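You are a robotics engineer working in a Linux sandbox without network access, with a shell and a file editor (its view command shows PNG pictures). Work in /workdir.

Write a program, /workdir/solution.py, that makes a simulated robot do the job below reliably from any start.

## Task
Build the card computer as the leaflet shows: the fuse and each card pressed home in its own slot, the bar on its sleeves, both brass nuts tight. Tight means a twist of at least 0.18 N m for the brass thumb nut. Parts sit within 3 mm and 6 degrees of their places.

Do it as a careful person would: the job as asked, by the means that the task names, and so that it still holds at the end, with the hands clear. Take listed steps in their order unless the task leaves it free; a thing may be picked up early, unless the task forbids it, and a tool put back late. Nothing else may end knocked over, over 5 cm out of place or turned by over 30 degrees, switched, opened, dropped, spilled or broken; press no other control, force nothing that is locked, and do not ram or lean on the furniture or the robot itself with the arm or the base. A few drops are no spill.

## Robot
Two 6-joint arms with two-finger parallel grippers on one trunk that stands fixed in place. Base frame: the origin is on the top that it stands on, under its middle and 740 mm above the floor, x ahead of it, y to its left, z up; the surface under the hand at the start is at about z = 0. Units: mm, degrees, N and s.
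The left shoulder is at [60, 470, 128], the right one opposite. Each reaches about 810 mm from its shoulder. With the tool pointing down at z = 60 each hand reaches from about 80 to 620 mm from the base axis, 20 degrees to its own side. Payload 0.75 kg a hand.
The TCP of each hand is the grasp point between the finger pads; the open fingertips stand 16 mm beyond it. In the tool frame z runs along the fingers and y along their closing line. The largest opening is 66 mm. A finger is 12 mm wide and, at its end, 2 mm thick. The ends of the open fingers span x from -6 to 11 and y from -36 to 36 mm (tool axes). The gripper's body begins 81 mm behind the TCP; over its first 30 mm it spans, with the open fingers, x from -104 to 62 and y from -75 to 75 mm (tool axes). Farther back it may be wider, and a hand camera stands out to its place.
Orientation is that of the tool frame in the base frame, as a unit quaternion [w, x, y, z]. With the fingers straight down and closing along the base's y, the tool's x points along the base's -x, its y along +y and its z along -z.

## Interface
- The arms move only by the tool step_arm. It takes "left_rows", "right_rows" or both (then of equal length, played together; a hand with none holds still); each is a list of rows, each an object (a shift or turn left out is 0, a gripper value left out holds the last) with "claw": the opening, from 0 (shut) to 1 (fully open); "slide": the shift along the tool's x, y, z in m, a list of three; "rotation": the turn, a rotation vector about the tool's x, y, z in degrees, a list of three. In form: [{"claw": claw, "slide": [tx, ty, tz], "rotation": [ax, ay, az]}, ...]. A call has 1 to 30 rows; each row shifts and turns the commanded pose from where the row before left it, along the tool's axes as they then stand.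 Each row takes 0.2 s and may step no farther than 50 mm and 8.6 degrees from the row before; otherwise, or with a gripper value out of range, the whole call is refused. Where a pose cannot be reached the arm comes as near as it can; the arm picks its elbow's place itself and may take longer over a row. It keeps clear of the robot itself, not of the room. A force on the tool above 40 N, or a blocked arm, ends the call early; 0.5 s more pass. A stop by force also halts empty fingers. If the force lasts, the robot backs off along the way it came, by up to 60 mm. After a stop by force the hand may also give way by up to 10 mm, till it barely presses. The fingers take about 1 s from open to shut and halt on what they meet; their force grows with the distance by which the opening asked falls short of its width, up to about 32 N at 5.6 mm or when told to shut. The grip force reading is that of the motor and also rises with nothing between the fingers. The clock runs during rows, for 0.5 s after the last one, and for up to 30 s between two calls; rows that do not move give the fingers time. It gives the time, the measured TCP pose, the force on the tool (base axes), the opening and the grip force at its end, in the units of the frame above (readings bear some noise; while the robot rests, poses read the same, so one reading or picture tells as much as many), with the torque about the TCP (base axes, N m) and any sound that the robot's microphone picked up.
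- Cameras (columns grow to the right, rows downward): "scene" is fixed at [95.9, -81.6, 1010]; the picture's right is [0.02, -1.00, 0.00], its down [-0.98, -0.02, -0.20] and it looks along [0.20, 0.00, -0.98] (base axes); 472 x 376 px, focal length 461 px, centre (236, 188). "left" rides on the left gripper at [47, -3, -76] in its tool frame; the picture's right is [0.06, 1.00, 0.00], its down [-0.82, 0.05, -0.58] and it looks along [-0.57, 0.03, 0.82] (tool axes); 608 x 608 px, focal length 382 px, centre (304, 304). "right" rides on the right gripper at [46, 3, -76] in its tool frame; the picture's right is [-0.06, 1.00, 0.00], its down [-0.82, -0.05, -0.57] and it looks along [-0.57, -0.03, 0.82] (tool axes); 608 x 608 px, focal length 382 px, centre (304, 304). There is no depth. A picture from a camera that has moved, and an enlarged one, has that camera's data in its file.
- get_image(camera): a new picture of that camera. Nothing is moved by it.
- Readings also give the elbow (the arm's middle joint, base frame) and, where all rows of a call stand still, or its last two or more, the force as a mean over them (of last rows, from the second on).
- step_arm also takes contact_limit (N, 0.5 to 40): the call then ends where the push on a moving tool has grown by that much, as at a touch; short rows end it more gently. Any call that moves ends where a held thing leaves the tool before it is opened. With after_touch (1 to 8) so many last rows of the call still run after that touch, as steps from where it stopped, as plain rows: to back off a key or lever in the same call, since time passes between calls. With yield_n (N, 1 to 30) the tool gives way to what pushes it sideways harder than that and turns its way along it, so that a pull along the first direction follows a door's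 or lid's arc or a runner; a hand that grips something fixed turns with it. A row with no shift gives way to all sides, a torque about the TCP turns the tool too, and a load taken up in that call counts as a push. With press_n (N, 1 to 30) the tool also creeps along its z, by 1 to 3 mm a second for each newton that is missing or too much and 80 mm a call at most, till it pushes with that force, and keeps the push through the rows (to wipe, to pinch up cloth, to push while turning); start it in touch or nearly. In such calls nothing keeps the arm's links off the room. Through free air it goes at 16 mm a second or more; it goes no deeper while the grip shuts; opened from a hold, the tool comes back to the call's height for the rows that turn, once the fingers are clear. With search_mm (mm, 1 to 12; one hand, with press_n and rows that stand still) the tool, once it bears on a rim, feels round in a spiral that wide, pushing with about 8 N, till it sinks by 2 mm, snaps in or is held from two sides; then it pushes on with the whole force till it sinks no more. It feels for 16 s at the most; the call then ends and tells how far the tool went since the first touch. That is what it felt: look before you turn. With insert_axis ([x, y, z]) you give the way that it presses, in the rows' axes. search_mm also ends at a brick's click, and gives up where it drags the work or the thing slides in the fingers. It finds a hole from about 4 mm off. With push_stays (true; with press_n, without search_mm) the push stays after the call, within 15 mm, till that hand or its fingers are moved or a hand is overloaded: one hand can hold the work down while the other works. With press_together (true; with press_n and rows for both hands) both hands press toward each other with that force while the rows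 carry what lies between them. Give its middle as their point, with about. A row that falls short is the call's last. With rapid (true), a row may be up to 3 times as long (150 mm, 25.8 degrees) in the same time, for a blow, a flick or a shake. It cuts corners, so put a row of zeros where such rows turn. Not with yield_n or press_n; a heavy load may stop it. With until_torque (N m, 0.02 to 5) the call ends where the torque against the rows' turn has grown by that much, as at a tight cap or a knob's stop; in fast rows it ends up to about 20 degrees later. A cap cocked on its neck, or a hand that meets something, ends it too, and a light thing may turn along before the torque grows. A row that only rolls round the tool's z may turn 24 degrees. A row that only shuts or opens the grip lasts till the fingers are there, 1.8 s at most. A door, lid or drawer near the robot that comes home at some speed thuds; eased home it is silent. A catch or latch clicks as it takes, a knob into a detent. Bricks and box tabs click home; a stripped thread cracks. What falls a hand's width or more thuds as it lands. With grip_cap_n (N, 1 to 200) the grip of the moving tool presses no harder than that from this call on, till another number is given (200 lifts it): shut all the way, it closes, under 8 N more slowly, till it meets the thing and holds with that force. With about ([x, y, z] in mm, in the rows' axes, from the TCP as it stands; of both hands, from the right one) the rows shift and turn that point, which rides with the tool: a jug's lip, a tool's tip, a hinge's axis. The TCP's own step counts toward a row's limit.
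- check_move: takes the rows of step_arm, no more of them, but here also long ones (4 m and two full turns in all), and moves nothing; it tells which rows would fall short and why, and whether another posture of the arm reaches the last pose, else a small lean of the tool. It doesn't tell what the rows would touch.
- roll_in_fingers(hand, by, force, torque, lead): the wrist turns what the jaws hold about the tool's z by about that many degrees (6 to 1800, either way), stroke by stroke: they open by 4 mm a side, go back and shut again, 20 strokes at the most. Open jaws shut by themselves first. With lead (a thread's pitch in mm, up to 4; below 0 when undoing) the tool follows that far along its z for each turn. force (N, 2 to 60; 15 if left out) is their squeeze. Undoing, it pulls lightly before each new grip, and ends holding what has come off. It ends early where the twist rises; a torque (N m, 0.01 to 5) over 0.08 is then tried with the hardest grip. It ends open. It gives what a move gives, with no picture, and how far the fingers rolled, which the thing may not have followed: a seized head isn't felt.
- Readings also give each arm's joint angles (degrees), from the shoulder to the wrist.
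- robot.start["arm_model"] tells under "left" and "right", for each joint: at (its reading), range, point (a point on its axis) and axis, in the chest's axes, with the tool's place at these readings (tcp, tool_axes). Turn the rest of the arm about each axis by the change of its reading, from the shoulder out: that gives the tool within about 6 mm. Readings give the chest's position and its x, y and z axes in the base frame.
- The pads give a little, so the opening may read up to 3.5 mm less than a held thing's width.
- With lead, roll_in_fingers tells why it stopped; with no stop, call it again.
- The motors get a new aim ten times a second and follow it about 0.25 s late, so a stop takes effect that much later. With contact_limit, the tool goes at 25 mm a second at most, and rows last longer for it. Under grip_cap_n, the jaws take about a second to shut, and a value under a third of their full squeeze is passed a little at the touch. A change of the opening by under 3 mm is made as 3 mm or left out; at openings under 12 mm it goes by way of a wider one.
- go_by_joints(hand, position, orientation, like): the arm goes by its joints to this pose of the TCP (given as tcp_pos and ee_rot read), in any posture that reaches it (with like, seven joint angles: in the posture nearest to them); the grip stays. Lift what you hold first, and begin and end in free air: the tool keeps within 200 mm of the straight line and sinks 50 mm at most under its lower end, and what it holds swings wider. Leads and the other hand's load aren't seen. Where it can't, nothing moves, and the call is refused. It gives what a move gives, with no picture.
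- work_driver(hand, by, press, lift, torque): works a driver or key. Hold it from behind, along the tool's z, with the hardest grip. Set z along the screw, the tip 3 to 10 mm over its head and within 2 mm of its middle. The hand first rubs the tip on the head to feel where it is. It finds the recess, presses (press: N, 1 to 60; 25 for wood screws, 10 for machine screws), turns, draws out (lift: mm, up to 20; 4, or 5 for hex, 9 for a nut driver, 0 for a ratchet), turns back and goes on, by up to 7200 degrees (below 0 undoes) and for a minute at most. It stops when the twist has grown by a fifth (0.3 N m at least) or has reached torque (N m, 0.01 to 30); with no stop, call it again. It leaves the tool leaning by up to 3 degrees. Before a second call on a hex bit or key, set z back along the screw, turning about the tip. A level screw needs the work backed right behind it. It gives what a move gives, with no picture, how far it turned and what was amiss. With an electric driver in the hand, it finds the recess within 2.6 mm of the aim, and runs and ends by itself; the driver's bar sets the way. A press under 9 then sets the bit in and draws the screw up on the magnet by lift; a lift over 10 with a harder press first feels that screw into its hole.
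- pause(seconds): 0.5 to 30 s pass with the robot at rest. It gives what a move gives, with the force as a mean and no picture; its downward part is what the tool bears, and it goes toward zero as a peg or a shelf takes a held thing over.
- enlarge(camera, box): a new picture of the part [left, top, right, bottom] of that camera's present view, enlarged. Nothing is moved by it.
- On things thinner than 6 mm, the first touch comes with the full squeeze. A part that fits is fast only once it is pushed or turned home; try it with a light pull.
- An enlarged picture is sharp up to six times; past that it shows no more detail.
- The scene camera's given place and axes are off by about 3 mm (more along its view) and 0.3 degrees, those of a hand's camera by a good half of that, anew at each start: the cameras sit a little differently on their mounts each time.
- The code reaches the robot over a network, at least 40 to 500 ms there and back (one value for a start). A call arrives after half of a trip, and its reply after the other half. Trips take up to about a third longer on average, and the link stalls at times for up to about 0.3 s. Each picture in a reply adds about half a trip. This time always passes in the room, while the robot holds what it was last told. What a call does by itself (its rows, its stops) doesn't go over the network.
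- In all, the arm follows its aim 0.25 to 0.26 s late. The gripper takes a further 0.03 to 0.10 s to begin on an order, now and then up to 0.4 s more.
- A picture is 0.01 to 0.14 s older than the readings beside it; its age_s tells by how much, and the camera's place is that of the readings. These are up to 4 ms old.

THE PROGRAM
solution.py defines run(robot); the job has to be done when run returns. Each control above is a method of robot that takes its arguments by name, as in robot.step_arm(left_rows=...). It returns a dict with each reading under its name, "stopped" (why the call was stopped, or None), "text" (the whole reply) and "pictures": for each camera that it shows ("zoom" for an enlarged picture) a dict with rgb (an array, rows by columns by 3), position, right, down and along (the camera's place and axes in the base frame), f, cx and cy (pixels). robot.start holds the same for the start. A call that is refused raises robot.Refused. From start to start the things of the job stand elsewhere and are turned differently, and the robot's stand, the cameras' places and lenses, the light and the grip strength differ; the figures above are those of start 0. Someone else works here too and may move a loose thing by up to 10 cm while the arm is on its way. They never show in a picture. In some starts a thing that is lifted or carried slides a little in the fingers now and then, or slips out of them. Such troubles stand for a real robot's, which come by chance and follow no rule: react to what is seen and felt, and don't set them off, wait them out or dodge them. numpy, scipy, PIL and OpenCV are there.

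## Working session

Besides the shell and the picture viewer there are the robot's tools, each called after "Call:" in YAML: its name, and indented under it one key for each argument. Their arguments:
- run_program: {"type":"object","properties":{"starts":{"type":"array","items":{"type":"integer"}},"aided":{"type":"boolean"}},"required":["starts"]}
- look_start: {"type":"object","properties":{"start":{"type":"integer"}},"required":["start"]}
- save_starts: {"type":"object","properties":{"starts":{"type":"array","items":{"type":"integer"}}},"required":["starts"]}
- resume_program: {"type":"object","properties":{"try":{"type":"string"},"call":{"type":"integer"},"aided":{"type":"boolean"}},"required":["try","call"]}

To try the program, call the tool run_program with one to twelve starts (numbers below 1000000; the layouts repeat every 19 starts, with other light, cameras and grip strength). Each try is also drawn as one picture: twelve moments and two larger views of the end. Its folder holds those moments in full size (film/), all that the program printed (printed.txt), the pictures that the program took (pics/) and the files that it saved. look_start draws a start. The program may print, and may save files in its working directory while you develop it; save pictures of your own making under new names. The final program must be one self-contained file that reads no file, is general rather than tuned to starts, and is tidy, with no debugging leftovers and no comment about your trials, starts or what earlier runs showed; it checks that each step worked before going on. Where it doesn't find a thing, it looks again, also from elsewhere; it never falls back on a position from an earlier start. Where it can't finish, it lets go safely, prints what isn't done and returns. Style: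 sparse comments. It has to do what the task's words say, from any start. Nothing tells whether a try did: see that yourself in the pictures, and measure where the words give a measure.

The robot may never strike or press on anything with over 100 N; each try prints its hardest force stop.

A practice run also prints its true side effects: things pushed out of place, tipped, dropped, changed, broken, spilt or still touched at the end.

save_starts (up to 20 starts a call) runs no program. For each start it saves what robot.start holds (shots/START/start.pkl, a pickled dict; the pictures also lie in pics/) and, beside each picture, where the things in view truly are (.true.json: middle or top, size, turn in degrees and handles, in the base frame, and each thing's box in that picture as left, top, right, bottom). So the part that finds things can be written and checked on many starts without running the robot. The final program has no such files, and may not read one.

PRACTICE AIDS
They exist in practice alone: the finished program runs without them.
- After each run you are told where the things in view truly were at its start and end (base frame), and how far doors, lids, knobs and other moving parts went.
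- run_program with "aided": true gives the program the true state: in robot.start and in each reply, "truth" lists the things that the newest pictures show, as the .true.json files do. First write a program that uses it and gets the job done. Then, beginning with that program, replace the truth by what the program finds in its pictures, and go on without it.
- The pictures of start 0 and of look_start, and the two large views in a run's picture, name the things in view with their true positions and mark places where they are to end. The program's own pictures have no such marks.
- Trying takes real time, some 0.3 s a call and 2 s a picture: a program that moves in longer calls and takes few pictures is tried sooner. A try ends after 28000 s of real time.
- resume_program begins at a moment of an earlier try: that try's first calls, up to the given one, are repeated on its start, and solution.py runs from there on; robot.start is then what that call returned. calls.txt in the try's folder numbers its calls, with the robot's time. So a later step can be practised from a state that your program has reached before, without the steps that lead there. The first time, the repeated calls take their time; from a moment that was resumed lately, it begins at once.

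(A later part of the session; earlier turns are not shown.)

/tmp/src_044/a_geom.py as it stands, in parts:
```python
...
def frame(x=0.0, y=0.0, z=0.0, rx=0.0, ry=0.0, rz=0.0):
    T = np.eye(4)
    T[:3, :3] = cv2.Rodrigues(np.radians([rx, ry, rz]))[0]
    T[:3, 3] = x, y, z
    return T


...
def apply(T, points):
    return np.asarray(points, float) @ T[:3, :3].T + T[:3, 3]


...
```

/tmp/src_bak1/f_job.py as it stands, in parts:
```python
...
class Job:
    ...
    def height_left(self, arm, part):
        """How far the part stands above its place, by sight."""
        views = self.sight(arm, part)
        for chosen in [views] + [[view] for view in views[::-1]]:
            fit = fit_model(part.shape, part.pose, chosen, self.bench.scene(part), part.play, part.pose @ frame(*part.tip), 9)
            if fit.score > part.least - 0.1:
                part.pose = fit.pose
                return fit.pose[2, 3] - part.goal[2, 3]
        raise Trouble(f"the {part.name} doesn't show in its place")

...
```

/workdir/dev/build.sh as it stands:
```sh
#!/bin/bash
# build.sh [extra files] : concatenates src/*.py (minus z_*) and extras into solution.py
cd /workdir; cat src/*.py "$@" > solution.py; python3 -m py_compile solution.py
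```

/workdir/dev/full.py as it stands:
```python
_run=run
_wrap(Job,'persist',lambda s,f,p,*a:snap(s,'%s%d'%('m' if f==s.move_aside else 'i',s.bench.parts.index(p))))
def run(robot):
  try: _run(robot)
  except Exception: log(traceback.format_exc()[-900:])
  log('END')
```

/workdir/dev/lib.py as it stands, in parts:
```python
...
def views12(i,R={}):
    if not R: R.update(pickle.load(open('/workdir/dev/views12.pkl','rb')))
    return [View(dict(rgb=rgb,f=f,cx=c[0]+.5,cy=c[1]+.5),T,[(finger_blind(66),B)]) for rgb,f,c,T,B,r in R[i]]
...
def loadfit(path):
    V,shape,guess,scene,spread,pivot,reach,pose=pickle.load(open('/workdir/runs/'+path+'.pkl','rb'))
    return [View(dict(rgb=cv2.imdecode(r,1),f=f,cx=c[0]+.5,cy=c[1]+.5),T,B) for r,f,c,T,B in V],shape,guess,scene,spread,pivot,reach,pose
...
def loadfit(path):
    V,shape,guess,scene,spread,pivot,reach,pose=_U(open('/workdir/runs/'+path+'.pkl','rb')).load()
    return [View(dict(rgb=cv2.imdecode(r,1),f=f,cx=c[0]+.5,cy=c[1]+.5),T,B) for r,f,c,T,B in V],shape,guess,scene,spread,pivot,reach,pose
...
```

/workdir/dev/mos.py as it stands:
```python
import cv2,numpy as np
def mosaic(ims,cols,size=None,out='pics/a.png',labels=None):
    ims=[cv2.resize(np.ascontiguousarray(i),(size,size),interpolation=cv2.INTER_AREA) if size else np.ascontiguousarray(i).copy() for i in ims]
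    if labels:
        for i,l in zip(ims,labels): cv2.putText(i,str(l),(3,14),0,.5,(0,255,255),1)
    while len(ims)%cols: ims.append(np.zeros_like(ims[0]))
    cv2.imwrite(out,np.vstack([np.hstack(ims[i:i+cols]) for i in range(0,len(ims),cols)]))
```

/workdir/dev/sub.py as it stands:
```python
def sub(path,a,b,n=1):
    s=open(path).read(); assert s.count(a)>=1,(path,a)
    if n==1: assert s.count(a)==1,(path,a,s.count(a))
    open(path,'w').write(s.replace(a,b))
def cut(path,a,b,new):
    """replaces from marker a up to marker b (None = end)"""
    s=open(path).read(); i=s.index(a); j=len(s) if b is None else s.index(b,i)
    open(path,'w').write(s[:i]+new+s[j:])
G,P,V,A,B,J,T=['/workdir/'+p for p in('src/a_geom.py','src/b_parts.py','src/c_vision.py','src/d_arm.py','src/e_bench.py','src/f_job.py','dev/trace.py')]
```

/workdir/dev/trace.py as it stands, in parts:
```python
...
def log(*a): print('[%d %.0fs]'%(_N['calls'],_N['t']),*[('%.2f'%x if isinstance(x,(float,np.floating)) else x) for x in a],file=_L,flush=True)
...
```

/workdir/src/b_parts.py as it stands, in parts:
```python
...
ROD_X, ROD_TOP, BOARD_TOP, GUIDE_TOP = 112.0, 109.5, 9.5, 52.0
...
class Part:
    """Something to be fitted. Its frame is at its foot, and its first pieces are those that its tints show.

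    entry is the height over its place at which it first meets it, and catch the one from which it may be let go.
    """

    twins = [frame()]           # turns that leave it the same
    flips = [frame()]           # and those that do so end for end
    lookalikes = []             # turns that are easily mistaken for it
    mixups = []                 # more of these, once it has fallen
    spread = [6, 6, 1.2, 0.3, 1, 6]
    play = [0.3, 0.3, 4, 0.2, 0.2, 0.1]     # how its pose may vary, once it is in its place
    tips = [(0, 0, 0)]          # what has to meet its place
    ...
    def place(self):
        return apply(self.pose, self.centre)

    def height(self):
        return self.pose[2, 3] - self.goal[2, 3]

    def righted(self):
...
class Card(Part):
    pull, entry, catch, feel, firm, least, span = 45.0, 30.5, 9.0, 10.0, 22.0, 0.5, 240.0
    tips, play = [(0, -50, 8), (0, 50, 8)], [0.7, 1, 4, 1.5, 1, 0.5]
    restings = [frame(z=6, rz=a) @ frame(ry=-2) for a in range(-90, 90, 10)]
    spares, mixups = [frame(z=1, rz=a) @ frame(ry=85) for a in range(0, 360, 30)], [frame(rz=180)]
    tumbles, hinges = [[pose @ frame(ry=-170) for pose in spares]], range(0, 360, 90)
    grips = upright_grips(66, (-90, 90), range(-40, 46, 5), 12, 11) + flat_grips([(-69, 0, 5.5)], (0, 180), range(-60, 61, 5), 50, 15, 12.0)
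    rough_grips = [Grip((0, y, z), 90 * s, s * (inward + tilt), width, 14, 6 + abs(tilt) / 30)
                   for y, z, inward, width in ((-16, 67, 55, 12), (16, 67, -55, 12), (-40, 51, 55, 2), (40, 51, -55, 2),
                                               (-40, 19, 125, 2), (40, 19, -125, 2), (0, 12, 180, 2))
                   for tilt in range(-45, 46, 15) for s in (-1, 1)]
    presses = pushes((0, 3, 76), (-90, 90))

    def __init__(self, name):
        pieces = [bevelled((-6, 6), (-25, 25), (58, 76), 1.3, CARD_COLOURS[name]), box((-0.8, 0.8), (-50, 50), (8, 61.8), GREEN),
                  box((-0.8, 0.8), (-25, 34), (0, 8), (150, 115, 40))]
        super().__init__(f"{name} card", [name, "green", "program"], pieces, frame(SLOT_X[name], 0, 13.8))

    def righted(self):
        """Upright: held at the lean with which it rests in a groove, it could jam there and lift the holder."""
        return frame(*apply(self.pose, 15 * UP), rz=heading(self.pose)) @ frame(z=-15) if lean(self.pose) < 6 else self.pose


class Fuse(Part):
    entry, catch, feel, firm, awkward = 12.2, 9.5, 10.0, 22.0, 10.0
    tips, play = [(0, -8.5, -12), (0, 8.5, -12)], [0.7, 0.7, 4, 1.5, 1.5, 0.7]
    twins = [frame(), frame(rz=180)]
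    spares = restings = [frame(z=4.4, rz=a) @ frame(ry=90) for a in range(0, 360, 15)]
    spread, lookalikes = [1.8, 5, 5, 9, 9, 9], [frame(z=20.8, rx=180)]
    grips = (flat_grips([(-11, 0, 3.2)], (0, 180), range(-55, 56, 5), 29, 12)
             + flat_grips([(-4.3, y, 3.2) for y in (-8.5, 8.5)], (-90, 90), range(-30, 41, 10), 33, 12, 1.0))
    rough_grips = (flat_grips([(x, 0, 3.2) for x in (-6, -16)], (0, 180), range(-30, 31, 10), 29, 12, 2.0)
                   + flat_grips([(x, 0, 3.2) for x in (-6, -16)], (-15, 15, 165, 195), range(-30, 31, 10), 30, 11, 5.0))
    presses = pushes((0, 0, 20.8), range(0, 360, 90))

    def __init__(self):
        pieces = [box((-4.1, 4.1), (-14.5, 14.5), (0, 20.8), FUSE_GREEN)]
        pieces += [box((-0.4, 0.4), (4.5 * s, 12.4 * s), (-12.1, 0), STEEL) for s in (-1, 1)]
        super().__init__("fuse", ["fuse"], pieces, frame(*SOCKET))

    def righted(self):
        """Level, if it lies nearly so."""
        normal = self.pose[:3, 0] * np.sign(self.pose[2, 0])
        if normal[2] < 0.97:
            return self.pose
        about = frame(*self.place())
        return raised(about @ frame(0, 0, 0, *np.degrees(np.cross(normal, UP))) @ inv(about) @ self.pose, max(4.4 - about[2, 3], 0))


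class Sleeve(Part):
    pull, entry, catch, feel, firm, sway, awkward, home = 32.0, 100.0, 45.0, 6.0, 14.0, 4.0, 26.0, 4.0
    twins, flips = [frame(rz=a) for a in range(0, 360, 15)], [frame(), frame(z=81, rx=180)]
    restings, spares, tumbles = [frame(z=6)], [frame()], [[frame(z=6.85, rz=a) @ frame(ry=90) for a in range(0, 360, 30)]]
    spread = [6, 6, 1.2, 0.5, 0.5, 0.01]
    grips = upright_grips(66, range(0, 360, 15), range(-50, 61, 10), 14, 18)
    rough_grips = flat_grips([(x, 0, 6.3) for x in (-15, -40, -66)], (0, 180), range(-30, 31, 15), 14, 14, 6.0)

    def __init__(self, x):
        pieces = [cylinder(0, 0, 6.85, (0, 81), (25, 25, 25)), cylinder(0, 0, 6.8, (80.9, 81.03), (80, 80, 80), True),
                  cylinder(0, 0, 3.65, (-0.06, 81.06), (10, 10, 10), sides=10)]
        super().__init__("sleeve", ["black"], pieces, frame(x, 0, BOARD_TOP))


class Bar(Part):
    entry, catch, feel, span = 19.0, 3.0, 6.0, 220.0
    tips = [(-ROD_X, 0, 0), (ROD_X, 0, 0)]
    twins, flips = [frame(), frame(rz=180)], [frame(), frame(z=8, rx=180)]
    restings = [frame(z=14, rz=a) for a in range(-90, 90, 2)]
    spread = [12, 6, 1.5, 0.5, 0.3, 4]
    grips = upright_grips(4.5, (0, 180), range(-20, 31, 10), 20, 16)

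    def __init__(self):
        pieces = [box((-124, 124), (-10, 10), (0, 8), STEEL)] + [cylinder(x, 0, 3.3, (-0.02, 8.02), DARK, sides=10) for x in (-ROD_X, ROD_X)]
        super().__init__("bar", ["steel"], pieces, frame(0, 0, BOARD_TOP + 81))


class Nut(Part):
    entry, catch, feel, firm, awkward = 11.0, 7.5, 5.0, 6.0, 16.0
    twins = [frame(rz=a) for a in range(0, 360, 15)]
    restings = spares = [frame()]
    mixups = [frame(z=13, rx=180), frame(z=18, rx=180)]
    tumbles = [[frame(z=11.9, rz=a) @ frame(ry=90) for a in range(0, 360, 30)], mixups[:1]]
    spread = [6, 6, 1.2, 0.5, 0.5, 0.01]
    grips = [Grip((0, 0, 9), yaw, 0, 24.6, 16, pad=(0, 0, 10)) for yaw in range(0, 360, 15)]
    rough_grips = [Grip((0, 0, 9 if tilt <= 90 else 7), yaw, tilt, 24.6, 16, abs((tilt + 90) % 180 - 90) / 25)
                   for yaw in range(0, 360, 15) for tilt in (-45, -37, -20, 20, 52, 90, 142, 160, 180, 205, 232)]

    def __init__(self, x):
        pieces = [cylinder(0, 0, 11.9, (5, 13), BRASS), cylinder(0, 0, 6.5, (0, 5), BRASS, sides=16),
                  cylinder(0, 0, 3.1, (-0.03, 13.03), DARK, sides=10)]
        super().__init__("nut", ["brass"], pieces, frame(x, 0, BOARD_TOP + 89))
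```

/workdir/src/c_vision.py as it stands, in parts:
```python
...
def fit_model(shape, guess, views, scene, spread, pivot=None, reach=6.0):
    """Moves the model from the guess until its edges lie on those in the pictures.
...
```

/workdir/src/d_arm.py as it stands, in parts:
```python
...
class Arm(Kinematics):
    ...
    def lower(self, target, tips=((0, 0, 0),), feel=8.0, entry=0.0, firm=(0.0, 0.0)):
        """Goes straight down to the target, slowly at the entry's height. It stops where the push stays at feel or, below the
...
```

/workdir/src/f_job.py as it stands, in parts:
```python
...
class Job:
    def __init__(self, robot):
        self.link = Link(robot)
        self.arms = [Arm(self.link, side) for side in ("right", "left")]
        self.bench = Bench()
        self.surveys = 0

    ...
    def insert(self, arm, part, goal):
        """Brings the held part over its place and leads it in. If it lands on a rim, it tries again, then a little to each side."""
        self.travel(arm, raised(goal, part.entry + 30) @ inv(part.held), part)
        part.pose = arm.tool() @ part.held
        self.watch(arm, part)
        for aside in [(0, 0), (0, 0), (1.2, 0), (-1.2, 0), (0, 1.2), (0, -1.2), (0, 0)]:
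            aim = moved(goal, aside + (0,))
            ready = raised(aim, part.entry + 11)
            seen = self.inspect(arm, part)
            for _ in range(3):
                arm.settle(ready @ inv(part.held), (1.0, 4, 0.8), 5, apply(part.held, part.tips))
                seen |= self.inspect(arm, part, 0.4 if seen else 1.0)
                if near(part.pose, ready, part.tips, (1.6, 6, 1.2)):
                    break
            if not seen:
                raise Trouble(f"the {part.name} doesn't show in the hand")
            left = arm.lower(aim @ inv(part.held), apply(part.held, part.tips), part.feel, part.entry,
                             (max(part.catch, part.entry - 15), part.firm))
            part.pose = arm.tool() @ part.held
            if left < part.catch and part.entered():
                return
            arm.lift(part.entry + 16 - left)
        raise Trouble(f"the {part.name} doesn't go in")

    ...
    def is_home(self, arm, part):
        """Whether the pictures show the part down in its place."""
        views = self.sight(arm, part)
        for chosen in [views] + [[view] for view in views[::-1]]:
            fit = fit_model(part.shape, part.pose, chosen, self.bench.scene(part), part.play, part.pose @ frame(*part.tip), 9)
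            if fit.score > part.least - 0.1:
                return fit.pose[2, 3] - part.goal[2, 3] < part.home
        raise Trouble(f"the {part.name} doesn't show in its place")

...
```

```bash
cd /workdir; python3 -c "
import cv2,numpy as np
a=cv2.imread('runs/048_start76/f003.jpg'); print(a.shape); cv2.imwrite('/tmp/m.jpg',a)"; grep -v '  search' runs/048_start76/log.txt | sed 's/  */ /g; s/\[ /[/g' | awk '/INSERT/{p=1} p' | cut -c1-200
```

```text
(608, 1216, 3)
[836 1370s] INSERT bar
[838 1374s] DROP bar [3.7 -26.4 144.5 0.5 -0.9 -0.6]
[840 1376s] claw 0 0.00 22.50
[840 1376s] TROUBLE in travel dropped
[840 1376s] LET GO bar False
[845 1382s] lift 4 [0.4 0.1 32. 0. 0.1 0.3]
[845 1382s] SURVEY
[875 1436s] hunt bar 11s new (array([-4., -102., 13.]), 7)
[875 1436s] found bar[-4 -102 13] nut[-137 -221 9] nut[-238 14 8]
[875 1436s] FETCH bar
[875 1436s] plan bar None
[875 1436s] plan bar None
[875 1436s] plan bar 2.98 right True pick [41.3 16.4 109.4 7.6 52.9 34.9] lean 7 put [53.6 23.6 80.3 -0.9 74.6 51.8] lean 0 
[875 1436s] plan bar None
[879 1461s] confirm True 1.00 moved [-0.7 -0.7 1. -3.8 -0. 0.2] at [-4.5 -102. 10.4 1.6 4.4 -0.5]
[881 1466s] settle True 2 [-0. -1.3 0.3 -0.1 0. -0.3]
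[882 1466s] confirm True 1.00 moved [-0.3 -0.1 0.3 -1.3 0. 0.1] at [-4.9 -102.1 10.7 0.3 4.4 -0.5]
[889 1474s] lower 6 [-0.3 -0.1 0.3 0.1 0.1 -0. ] left -0.3 F 45/2 40/2 36/3 29/1 27/2 26/1 [0.9 -0.3]
[890 1475s] claw 0 19.10 30.00
[894 1480s] lift 4 [-0.4 -0.4 16.2 -1. 1.2 0.4]
[894 1480s] INSERT bar
[897 1489s] watch True [-200.8 181.5 226.5]
[900 1489s] inspect f001 0.94 133 2 held moved [-1.4 0. 1.3 0.2 -0.2 0.1] at [-0.2 -1.9 140.2 0.4 -0.4 -0.3]
[903 1497s] settle True 3 [-0.3 -0.2 2.6 0.2 -0.1 0. ]
[906 1497s] inspect f002 0.95 132 2 held moved [0.2 -0.1 0.2 0. 0.1 0. ] at [0.1 0.1 117.7 -0.2 0.2 -0.1]
[918 1510s] lower 12 [-0.1 -0.8 -2.7 -0. 0.4 0.1] left 2.7 F 130/2 129/1 129/1 127/2 126/2 125/1 122/1 116/1 110/8 110/8 110/9 110/8 [0.3 0.7]
[923 1517s] lift 4 [-0.2 0.4 27.2 -1. 0.7 0.1]
[926 1517s] fit f003 0.58 158 2 at [0.1 0.2 93.4 -0. 0.6 0.1]
[926 1517s] fit f004 0.34 97 1 at [0.7 0.4 95.5 -0. 0.1 -0.1]
[926 1517s] fit f005 0.68 66 1 at [-0. 0.4 90.7 -0. 0. 0.1]
[926 1517s] home True
[926 1517s] RECOVERED
[930 1532s] travel miss [-9.3 0.9 4.3]
```

View /tmp/m.jpg

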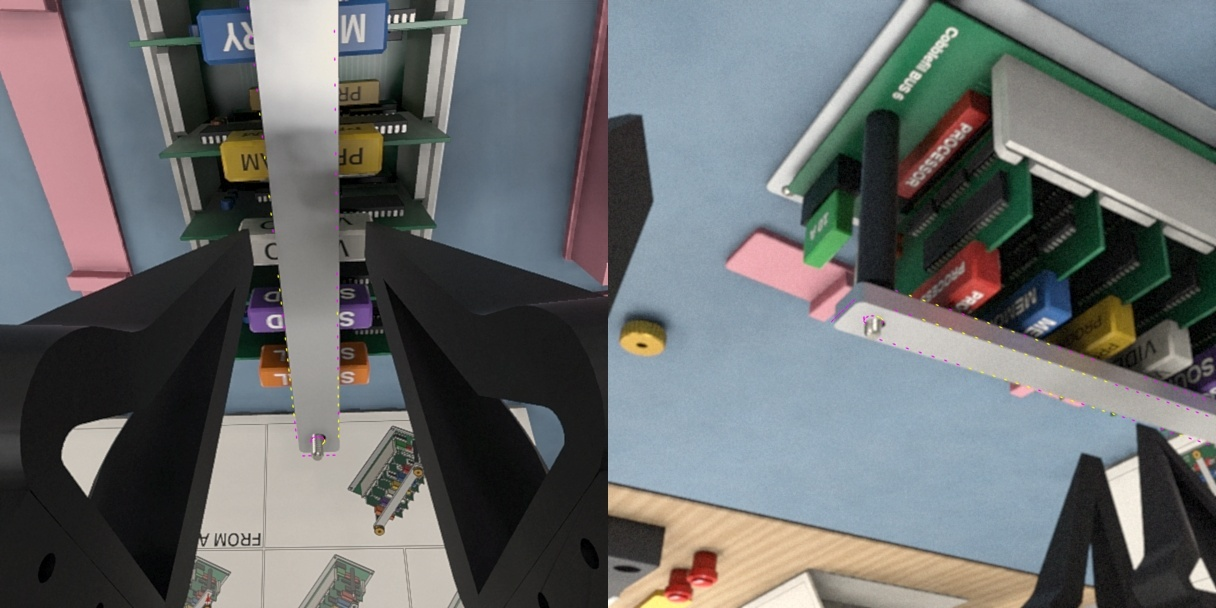

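```bash
cd /workdir; grep -B3 'home True' runs/044_start76/log.txt | tail -4 | cut -c1-150; python3 -c "
import cv2,numpy as np,re
L=open('runs/044_start76/log.txt').read(); n=re.findall(r'fit (f\d+)',L[L.index('INSERT bar'):])[0]
a=cv2.imread('runs/044_start76/%s.jpg'%n)[150:500,608:1058]; b=cv2.imread('runs/048_start76/f003.jpg')[150:500,608:1058]; c=cv2.imread('runs/048_start76/c882.jpg')[100:450,80:530]
cv2.imwrite('/tmp/m.jpg',np.hstack([a,b,c]))"; ls runs/048_start76/pics | tail -4
```

```text
[1055 1787s]   roll 2>-1.0 [-111.7    0.3  121.4] F [ -4.  -13.4   1.9] T 0.39 22.70
[1060 1794s]   lift 4 [ 0.3  2.1 30.7 -0.5  0.1  0.1]
[1063 1794s]   fit f032 0.86 160 2 at [-112.    -0.1   97.5    0.3    0.1  -30. ]
[1063 1794s]   home True
987_zoom.json
987_zoom.png
988_right.json
988_right.png
```

View /tmp/m.jpg

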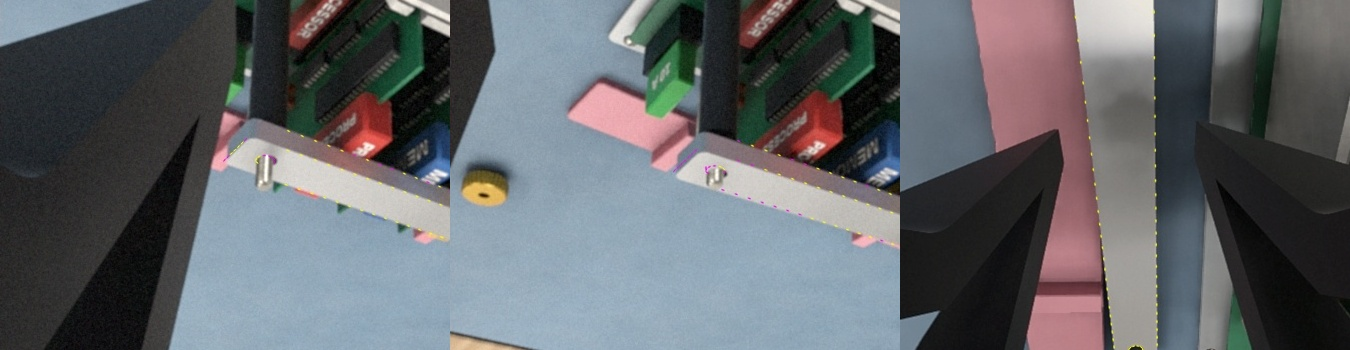

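```bash
cd /workdir; for d in runs/039_start* runs/042_start* runs/044_start*; do grep -v '  search' $d/log.txt | sed 's/  */ /g; s/\[ /[/g' | awk -v d=${d##*/} '/INSERT bar/{p=1} /FETCH nut/{p=0} p&&/ lower /{s=$0; sub(/.*left /,"",s); n=split(s,a," "); o=a[1]":"; for(i=n-8;i<=n-2;i++) o=o" "a[i]; printf "%s | ", o} p&&/ fit /{printf "f%s z%s ", $5, $11} END{print d}'; done | cut -c1-190
```

```text
6.3: 127/1 123/1 121/2 118/1 111/8 111/12 [2.9 | f0.94 z96.7 0.2: F 135/2 129/3 125/2 117/2 112/0 [0.6 | 0.1: 132/2 126/-0 125/2 121/1 116/1 110/2 106/1 | f0.91 z90.3 039_start38
-0.4: 127/1 124/2 122/2 115/0 109/2 107/2 106/6 | f0.90 z90.3 039_start42
6.3: 123/1 120/2 116/1 112/11 112/5 112/9 112/7 | f0.89 z96.6 -0.2: 137/-0 134/2 129/1 126/2 122/3 117/2 113/2 | 3.1: 123/-1 122/2 120/2 114/2 108/4 108/15 108/12 | f0.90 z90.2 039_start44
6.4: 127/2 124/1 118/0 111/2 110/14 110/10 110/1 | f0.93 z96.9 -0.2: 135/1 133/1 129/2 125/2 119/3 117/2 112/2 | 0.2: 129/1 126/2 126/2 123/0 122/1 115/1 106/7 | f0.92 z90.3 039_start46
5.7: 124/0 123/2 121/1 116/1 111/7 111/9 111/8 | f0.85 z90.7 039_start48
039_start49
0.2: 129/1 126/2 123/-0 122/1 115/2 108/2 106/3 | f0.91 z90.5 039_start50
-0.2: 124/1 121/1 114/0 107/1 106/2 105/8 [1.3 | f0.90 z90.8 039_start51
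0.2: 126/1 124/2 122/-2 120/0 116/1 108/1 105/4 | f0.89 z90.6 039_start52
-0.1: 121/1 117/2 113/2 111/14 106/-1 105/7 [2.4 | f0.93 z90.7 039_start53
039_start54
5.9: 124/1 121/2 117/1 111/12 111/5 111/9 111/2 | f0.95 z96.3 0.1: F 134/3 126/2 123/3 122/3 117/2 113/3 | 5.9: 128/2 125/-1 122/-0 119/2 113/10 112/13 113/8 | f0.92 z96.1 0.1: F 134/1 131/3
0.1: 127/1 123/1 121/1 114/1 107/1 106/2 106/3 | f0.87 z90. 042_start58
0.1: 124/2 122/2 118/2 113/2 107/2 105/3 105/7 | f0.92 z90.2 042_start59
3.1: 123/1 121/2 119/1 112/2 107/8 107/12 107/5 | 0.4: 125/1 124/0 122/2 120/2 113/2 108/2 106/2 | f0.94 z90.6 042_start60
0.4: 121/1 116/1 112/13 112/13 112/12 112/8 107/-0 | f0.89 z90. 042_start61
5.9: 114/2 112/17 112/16 112/12 112/12 112/9 108/-1 | 2.8: 124/2 122/1 119/1 112/1 109/11 109/9 109/8 | f0.93 z90.2 042_start62
-0.5: 130/1 129/1 125/0 124/3 121/1 114/2 106/2 | f0.87 z89.9 042_start64
042_start66
-0.4: 125/2 123/1 122/1 119/2 112/2 105/1 104/2 | f0.85 z89.7 042_start67
5.6: 115/1 113/18 113/14 112/13 112/10 112/10 112/7 | 5.3: 116/2 112/17 112/15 112/15 112/10 112/12 112/11 | 18.4: 125/6 125/8 125/10 125/8 125/8 125/6 [3.6 | 0.1: 130/1 128/1 125/2 121/2 11
2.9: 127/2 125/1 122/2 115/1 110/10 110/11 110/6 | f0.61 z91.5 042_start73
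3.1: 126/1 124/1 121/1 114/1 109/3 108/15 109/10 | 0.0: 126/1 126/2 124/1 122/1 119/1 112/1 105/3 | f0.87 z89.9 042_start75
0.4: 129/1 126/1 124/2 122/1 114/0 109/1 107/1 | f0.96 z90.2 044_start76
-0.3: 131/1 127/2 123/1 121/2 117/1 111/1 104/10 | f0.91 z90.1 044_start77
2.9: 123/-0 121/2 118/3 112/3 108/8 107/10 107/9 | f0.90 z92.4 044_start78
-0.1: 128/2 125/1 124/-1 120/1 114/1 109/2 106/2 | f0.93 z90.3 044_start79
-0.2: 125/2 123/1 122/1 118/1 111/2 106/2 105/1 | f0.91 z89.7 044_start80
5.5: 113/2 112/19 112/14 112/13 112/10 112/10 112/6 | -0.1: 123/1 120/2 114/1 109/11 109/6 108/0 106/16 | f0.96 z89.9 044_start81
0.1: 120/3 112/1 110/16 110/13 110/8 110/10 104/3 | f0.91 z90.5 044_start82
-0.3: 126/3 126/2 125/1 122/-0 116/2 108/2 106/2 | f0.88 z89.9 044_start83
6.0: 112/13 112/3 112/16 112/12 111/10 111/10 111/2 | 0.1: 115/2 111/14 111/8 111/10 111/8 106/-2 105/6 | f0.93 z90.6 044_start84
0.2: 119/2 114/2 112/10 112/5 109/-1 107/2 106/1 | f0.92 z90.2 044_start85
0.1: 125/2 124/1 122/2 121/1 109/2 107/0 106/3 | f0.89 z90.4 044_start86
-0.3: 126/2 125/0 122/2 118/1 112/2 107/2 106/4 | f0.91 z90.3 044_start87
```

```bash
cd /workdir/dev; cat > t38.py <<'EOF'
import sys,re; sys.path.insert(0,'/workdir/dev')
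from lib import *
for d in sorted(glob.glob('/workdir/runs/042_start*')+glob.glob('/workdir/runs/044_start*')+glob.glob('/workdir/runs/039_start4*')+glob.glob('/workdir/runs/04[89]_start*')):
    L=open(d+'/log.txt').read()
    if 'INSERT bar' not in L: continue
    L=L[L.index('INSERT bar'):].split('FETCH nut')[0]; out=[]
    for n,c in re.findall(r'fit (f\d+) \S+ \d+ (\d)',L):
        if c!='2' and out: continue
        V,shape,guess,scene,spread,pivot,reach,pose=loadfit(d[14:]+'/'+n)
        f=fit_model(shape,guess,V,scene,[0.3,0.3,4,0.2,1.5,0.1],pivot,reach)
        out.append('%.2f %s'%(f.score,(apply(f.pose,[(-112,0,0),(112,0,0)])[:,2]-90.5).round(1)))
    print(d[14:],*out,sep=' | ')
EOF
OMP_NUM_THREADS=1 python3 t38.py
```

```text
039_start42 | 0.89 [-0.8 -0.1]
039_start44 | 0.88 [5.5 6.1] | 0.90 [-0.8 -0.4]
039_start46 | 0.94 [6.2 6.5] | 0.92 [-0.7  0.2]
039_start48 | 0.85 [ 0.1 -0.1]
042_start58 | 0.88 [-0.8 -0.2]
042_start59 | 0.92 [-0.3 -0.2]
042_start60 | 0.94 [0.  0.1]
042_start61 | 0.89 [-0.5 -0.5]
042_start62 | 0.94 [-0.7  0.2]
042_start64 | 0.87 [-0.8 -0.4]
042_start67 | 0.85 [-0.6 -1.2]
042_start68 | 0.93 [-1.8 -0.3]
042_start73 | 0.86 [-1.   6.2]
042_start75 | 0.87 [-0.9  0. ]
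044_start76 | 0.96 [-0.5 -0. ]
044_start77 | 0.91 [-0.8  0.1]
044_start78 | 0.98 [-0.2  5.8]
044_start79 | 0.92 [ 0.  -0.6]
044_start80 | 0.90 [-1.1 -0.4]
044_start81 | 0.96 [-0.6 -0.6]
044_start82 | 0.90 [ 0.1 -0.2]
044_start83 | 0.88 [-0.8 -0.4]
044_start84 | 0.93 [-0.1  0.5]
044_start85 | 0.92 [-0.5  0.1]
044_start86 | 0.90 [-0.1  0. ]
044_start87 | 0.91 [-0.4 -0.1]
048_start76 | 0.88 [ 5.2 -0.7]
049_start78 | 0.89 [-0.3 -0.5]
```

```bash
cd /workdir/dev; cat > /tmp/ed2.py <<'EOF'
from sub import *
sub(P,'''    entry is the height over its place at which it first meets it, and catch the one from which it may be let go.
''','''    Over its place, entry is the height at which it first meets it, guided the one from which it only needs a push,
    and catch the one from which it may be let go.
''')
sub(P,"pull, entry, catch, feel, firm, least, span = 45.0, 30.5, 9.0, 10.0, 22.0, 0.5, 240.0","entry, guided, catch, pull, feel, firm, least, span = 30.5, 15.5, 9.0, 45.0, 10.0, 22.0, 0.5, 240.0")
sub(P,"entry, catch, feel, firm, awkward = 12.2, 9.5, 10.0, 22.0, 10.0","entry, guided, catch, feel, firm, awkward = 12.2, 9.5, 9.5, 10.0, 22.0, 10.0")
sub(P,"pull, entry, catch, feel, firm, sway, awkward, home = 32.0, 100.0, 45.0, 6.0, 14.0, 4.0, 26.0, 4.0","entry, guided, catch, pull, feel, firm, sway, awkward, home = 100.0, 85.0, 45.0, 32.0, 6.0, 14.0, 4.0, 26.0, 4.0")
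sub(P,'''    entry, catch, feel, span = 19.0, 3.0, 6.0, 220.0
    tips = [(-ROD_X, 0, 0), (ROD_X, 0, 0)]
''','''    entry, guided, catch, feel, span, home = 19.0, 1.8, 1.8, 6.0, 220.0, 2.6
    tips, play = [(-ROD_X, 0, 0), (ROD_X, 0, 0)], [0.3, 0.3, 4, 0.2, 1.5, 0.1]
''')
sub(P,"entry, catch, feel, firm, awkward = 11.0, 7.5, 5.0, 6.0, 16.0","entry, guided, catch, feel, firm, awkward = 11.0, 7.5, 7.5, 5.0, 6.0, 16.0")
sub(P,'''        return self.pose[2, 3] - self.goal[2, 3]
''','''        """How far its highest tip stands over its place."""
        return (apply(self.pose, self.tips) - apply(self.goal, self.tips))[:, 2].max()
''')
sub(J,'''            left = arm.lower(aim @ inv(part.held), apply(part.held, part.tips), part.feel, part.entry,
                             (max(part.catch, part.entry - 15), part.firm))
''','''            left = arm.lower(aim @ inv(part.held), apply(part.held, part.tips), part.feel, part.entry, (part.guided, part.firm))
''')
sub(J,'''                return fit.pose[2, 3] - part.goal[2, 3] < part.home
''','''                part.pose = fit.pose
                return part.height() < part.home
''')
EOF
PYTHONPATH=. python3 /tmp/ed2.py; cd ..; grep -n "height()" src/*.py
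```

```text
src/f_job.py:422:                return part.height() < part.home
src/f_job.py:427:        terrain, home = self.bench.terrain(part), raised(part.pose, -part.height())
src/f_job.py:509:            home = part.entered() and part.height() < part.home and not isinstance(part, Nut)
src/f_job.py:529:            if part.entered() and part.height() < part.catch:
src/f_job.py:532:                arm.lift(part.entry + 12 - part.height() if part.entered() else 12)
```

```bash
cd /workdir/dev; cat > /tmp/ed3.py <<'EOF'
from sub import *
sub(P,'''        """How far its highest tip stands over its place."""
        return (apply(self.pose, self.tips) - apply(self.goal, self.tips))[:, 2].max()
''','''        return self.pose[2, 3] - self.goal[2, 3]
''')
sub(P,'''        super().__init__("bar", ["steel"], pieces, frame(0, 0, BOARD_TOP + 81))
''','''        super().__init__("bar", ["steel"], pieces, frame(0, 0, BOARD_TOP + 81))

    def height(self):
        """That of its higher end, as one may hang on its rod."""
        return apply(self.pose, self.tips)[:, 2].max() - self.goal[2, 3]
''')
EOF
PYTHONPATH=. python3 /tmp/ed3.py; cd ..; dev/build.sh dev/trace.py dev/full.py
```

```text
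(no output)
```

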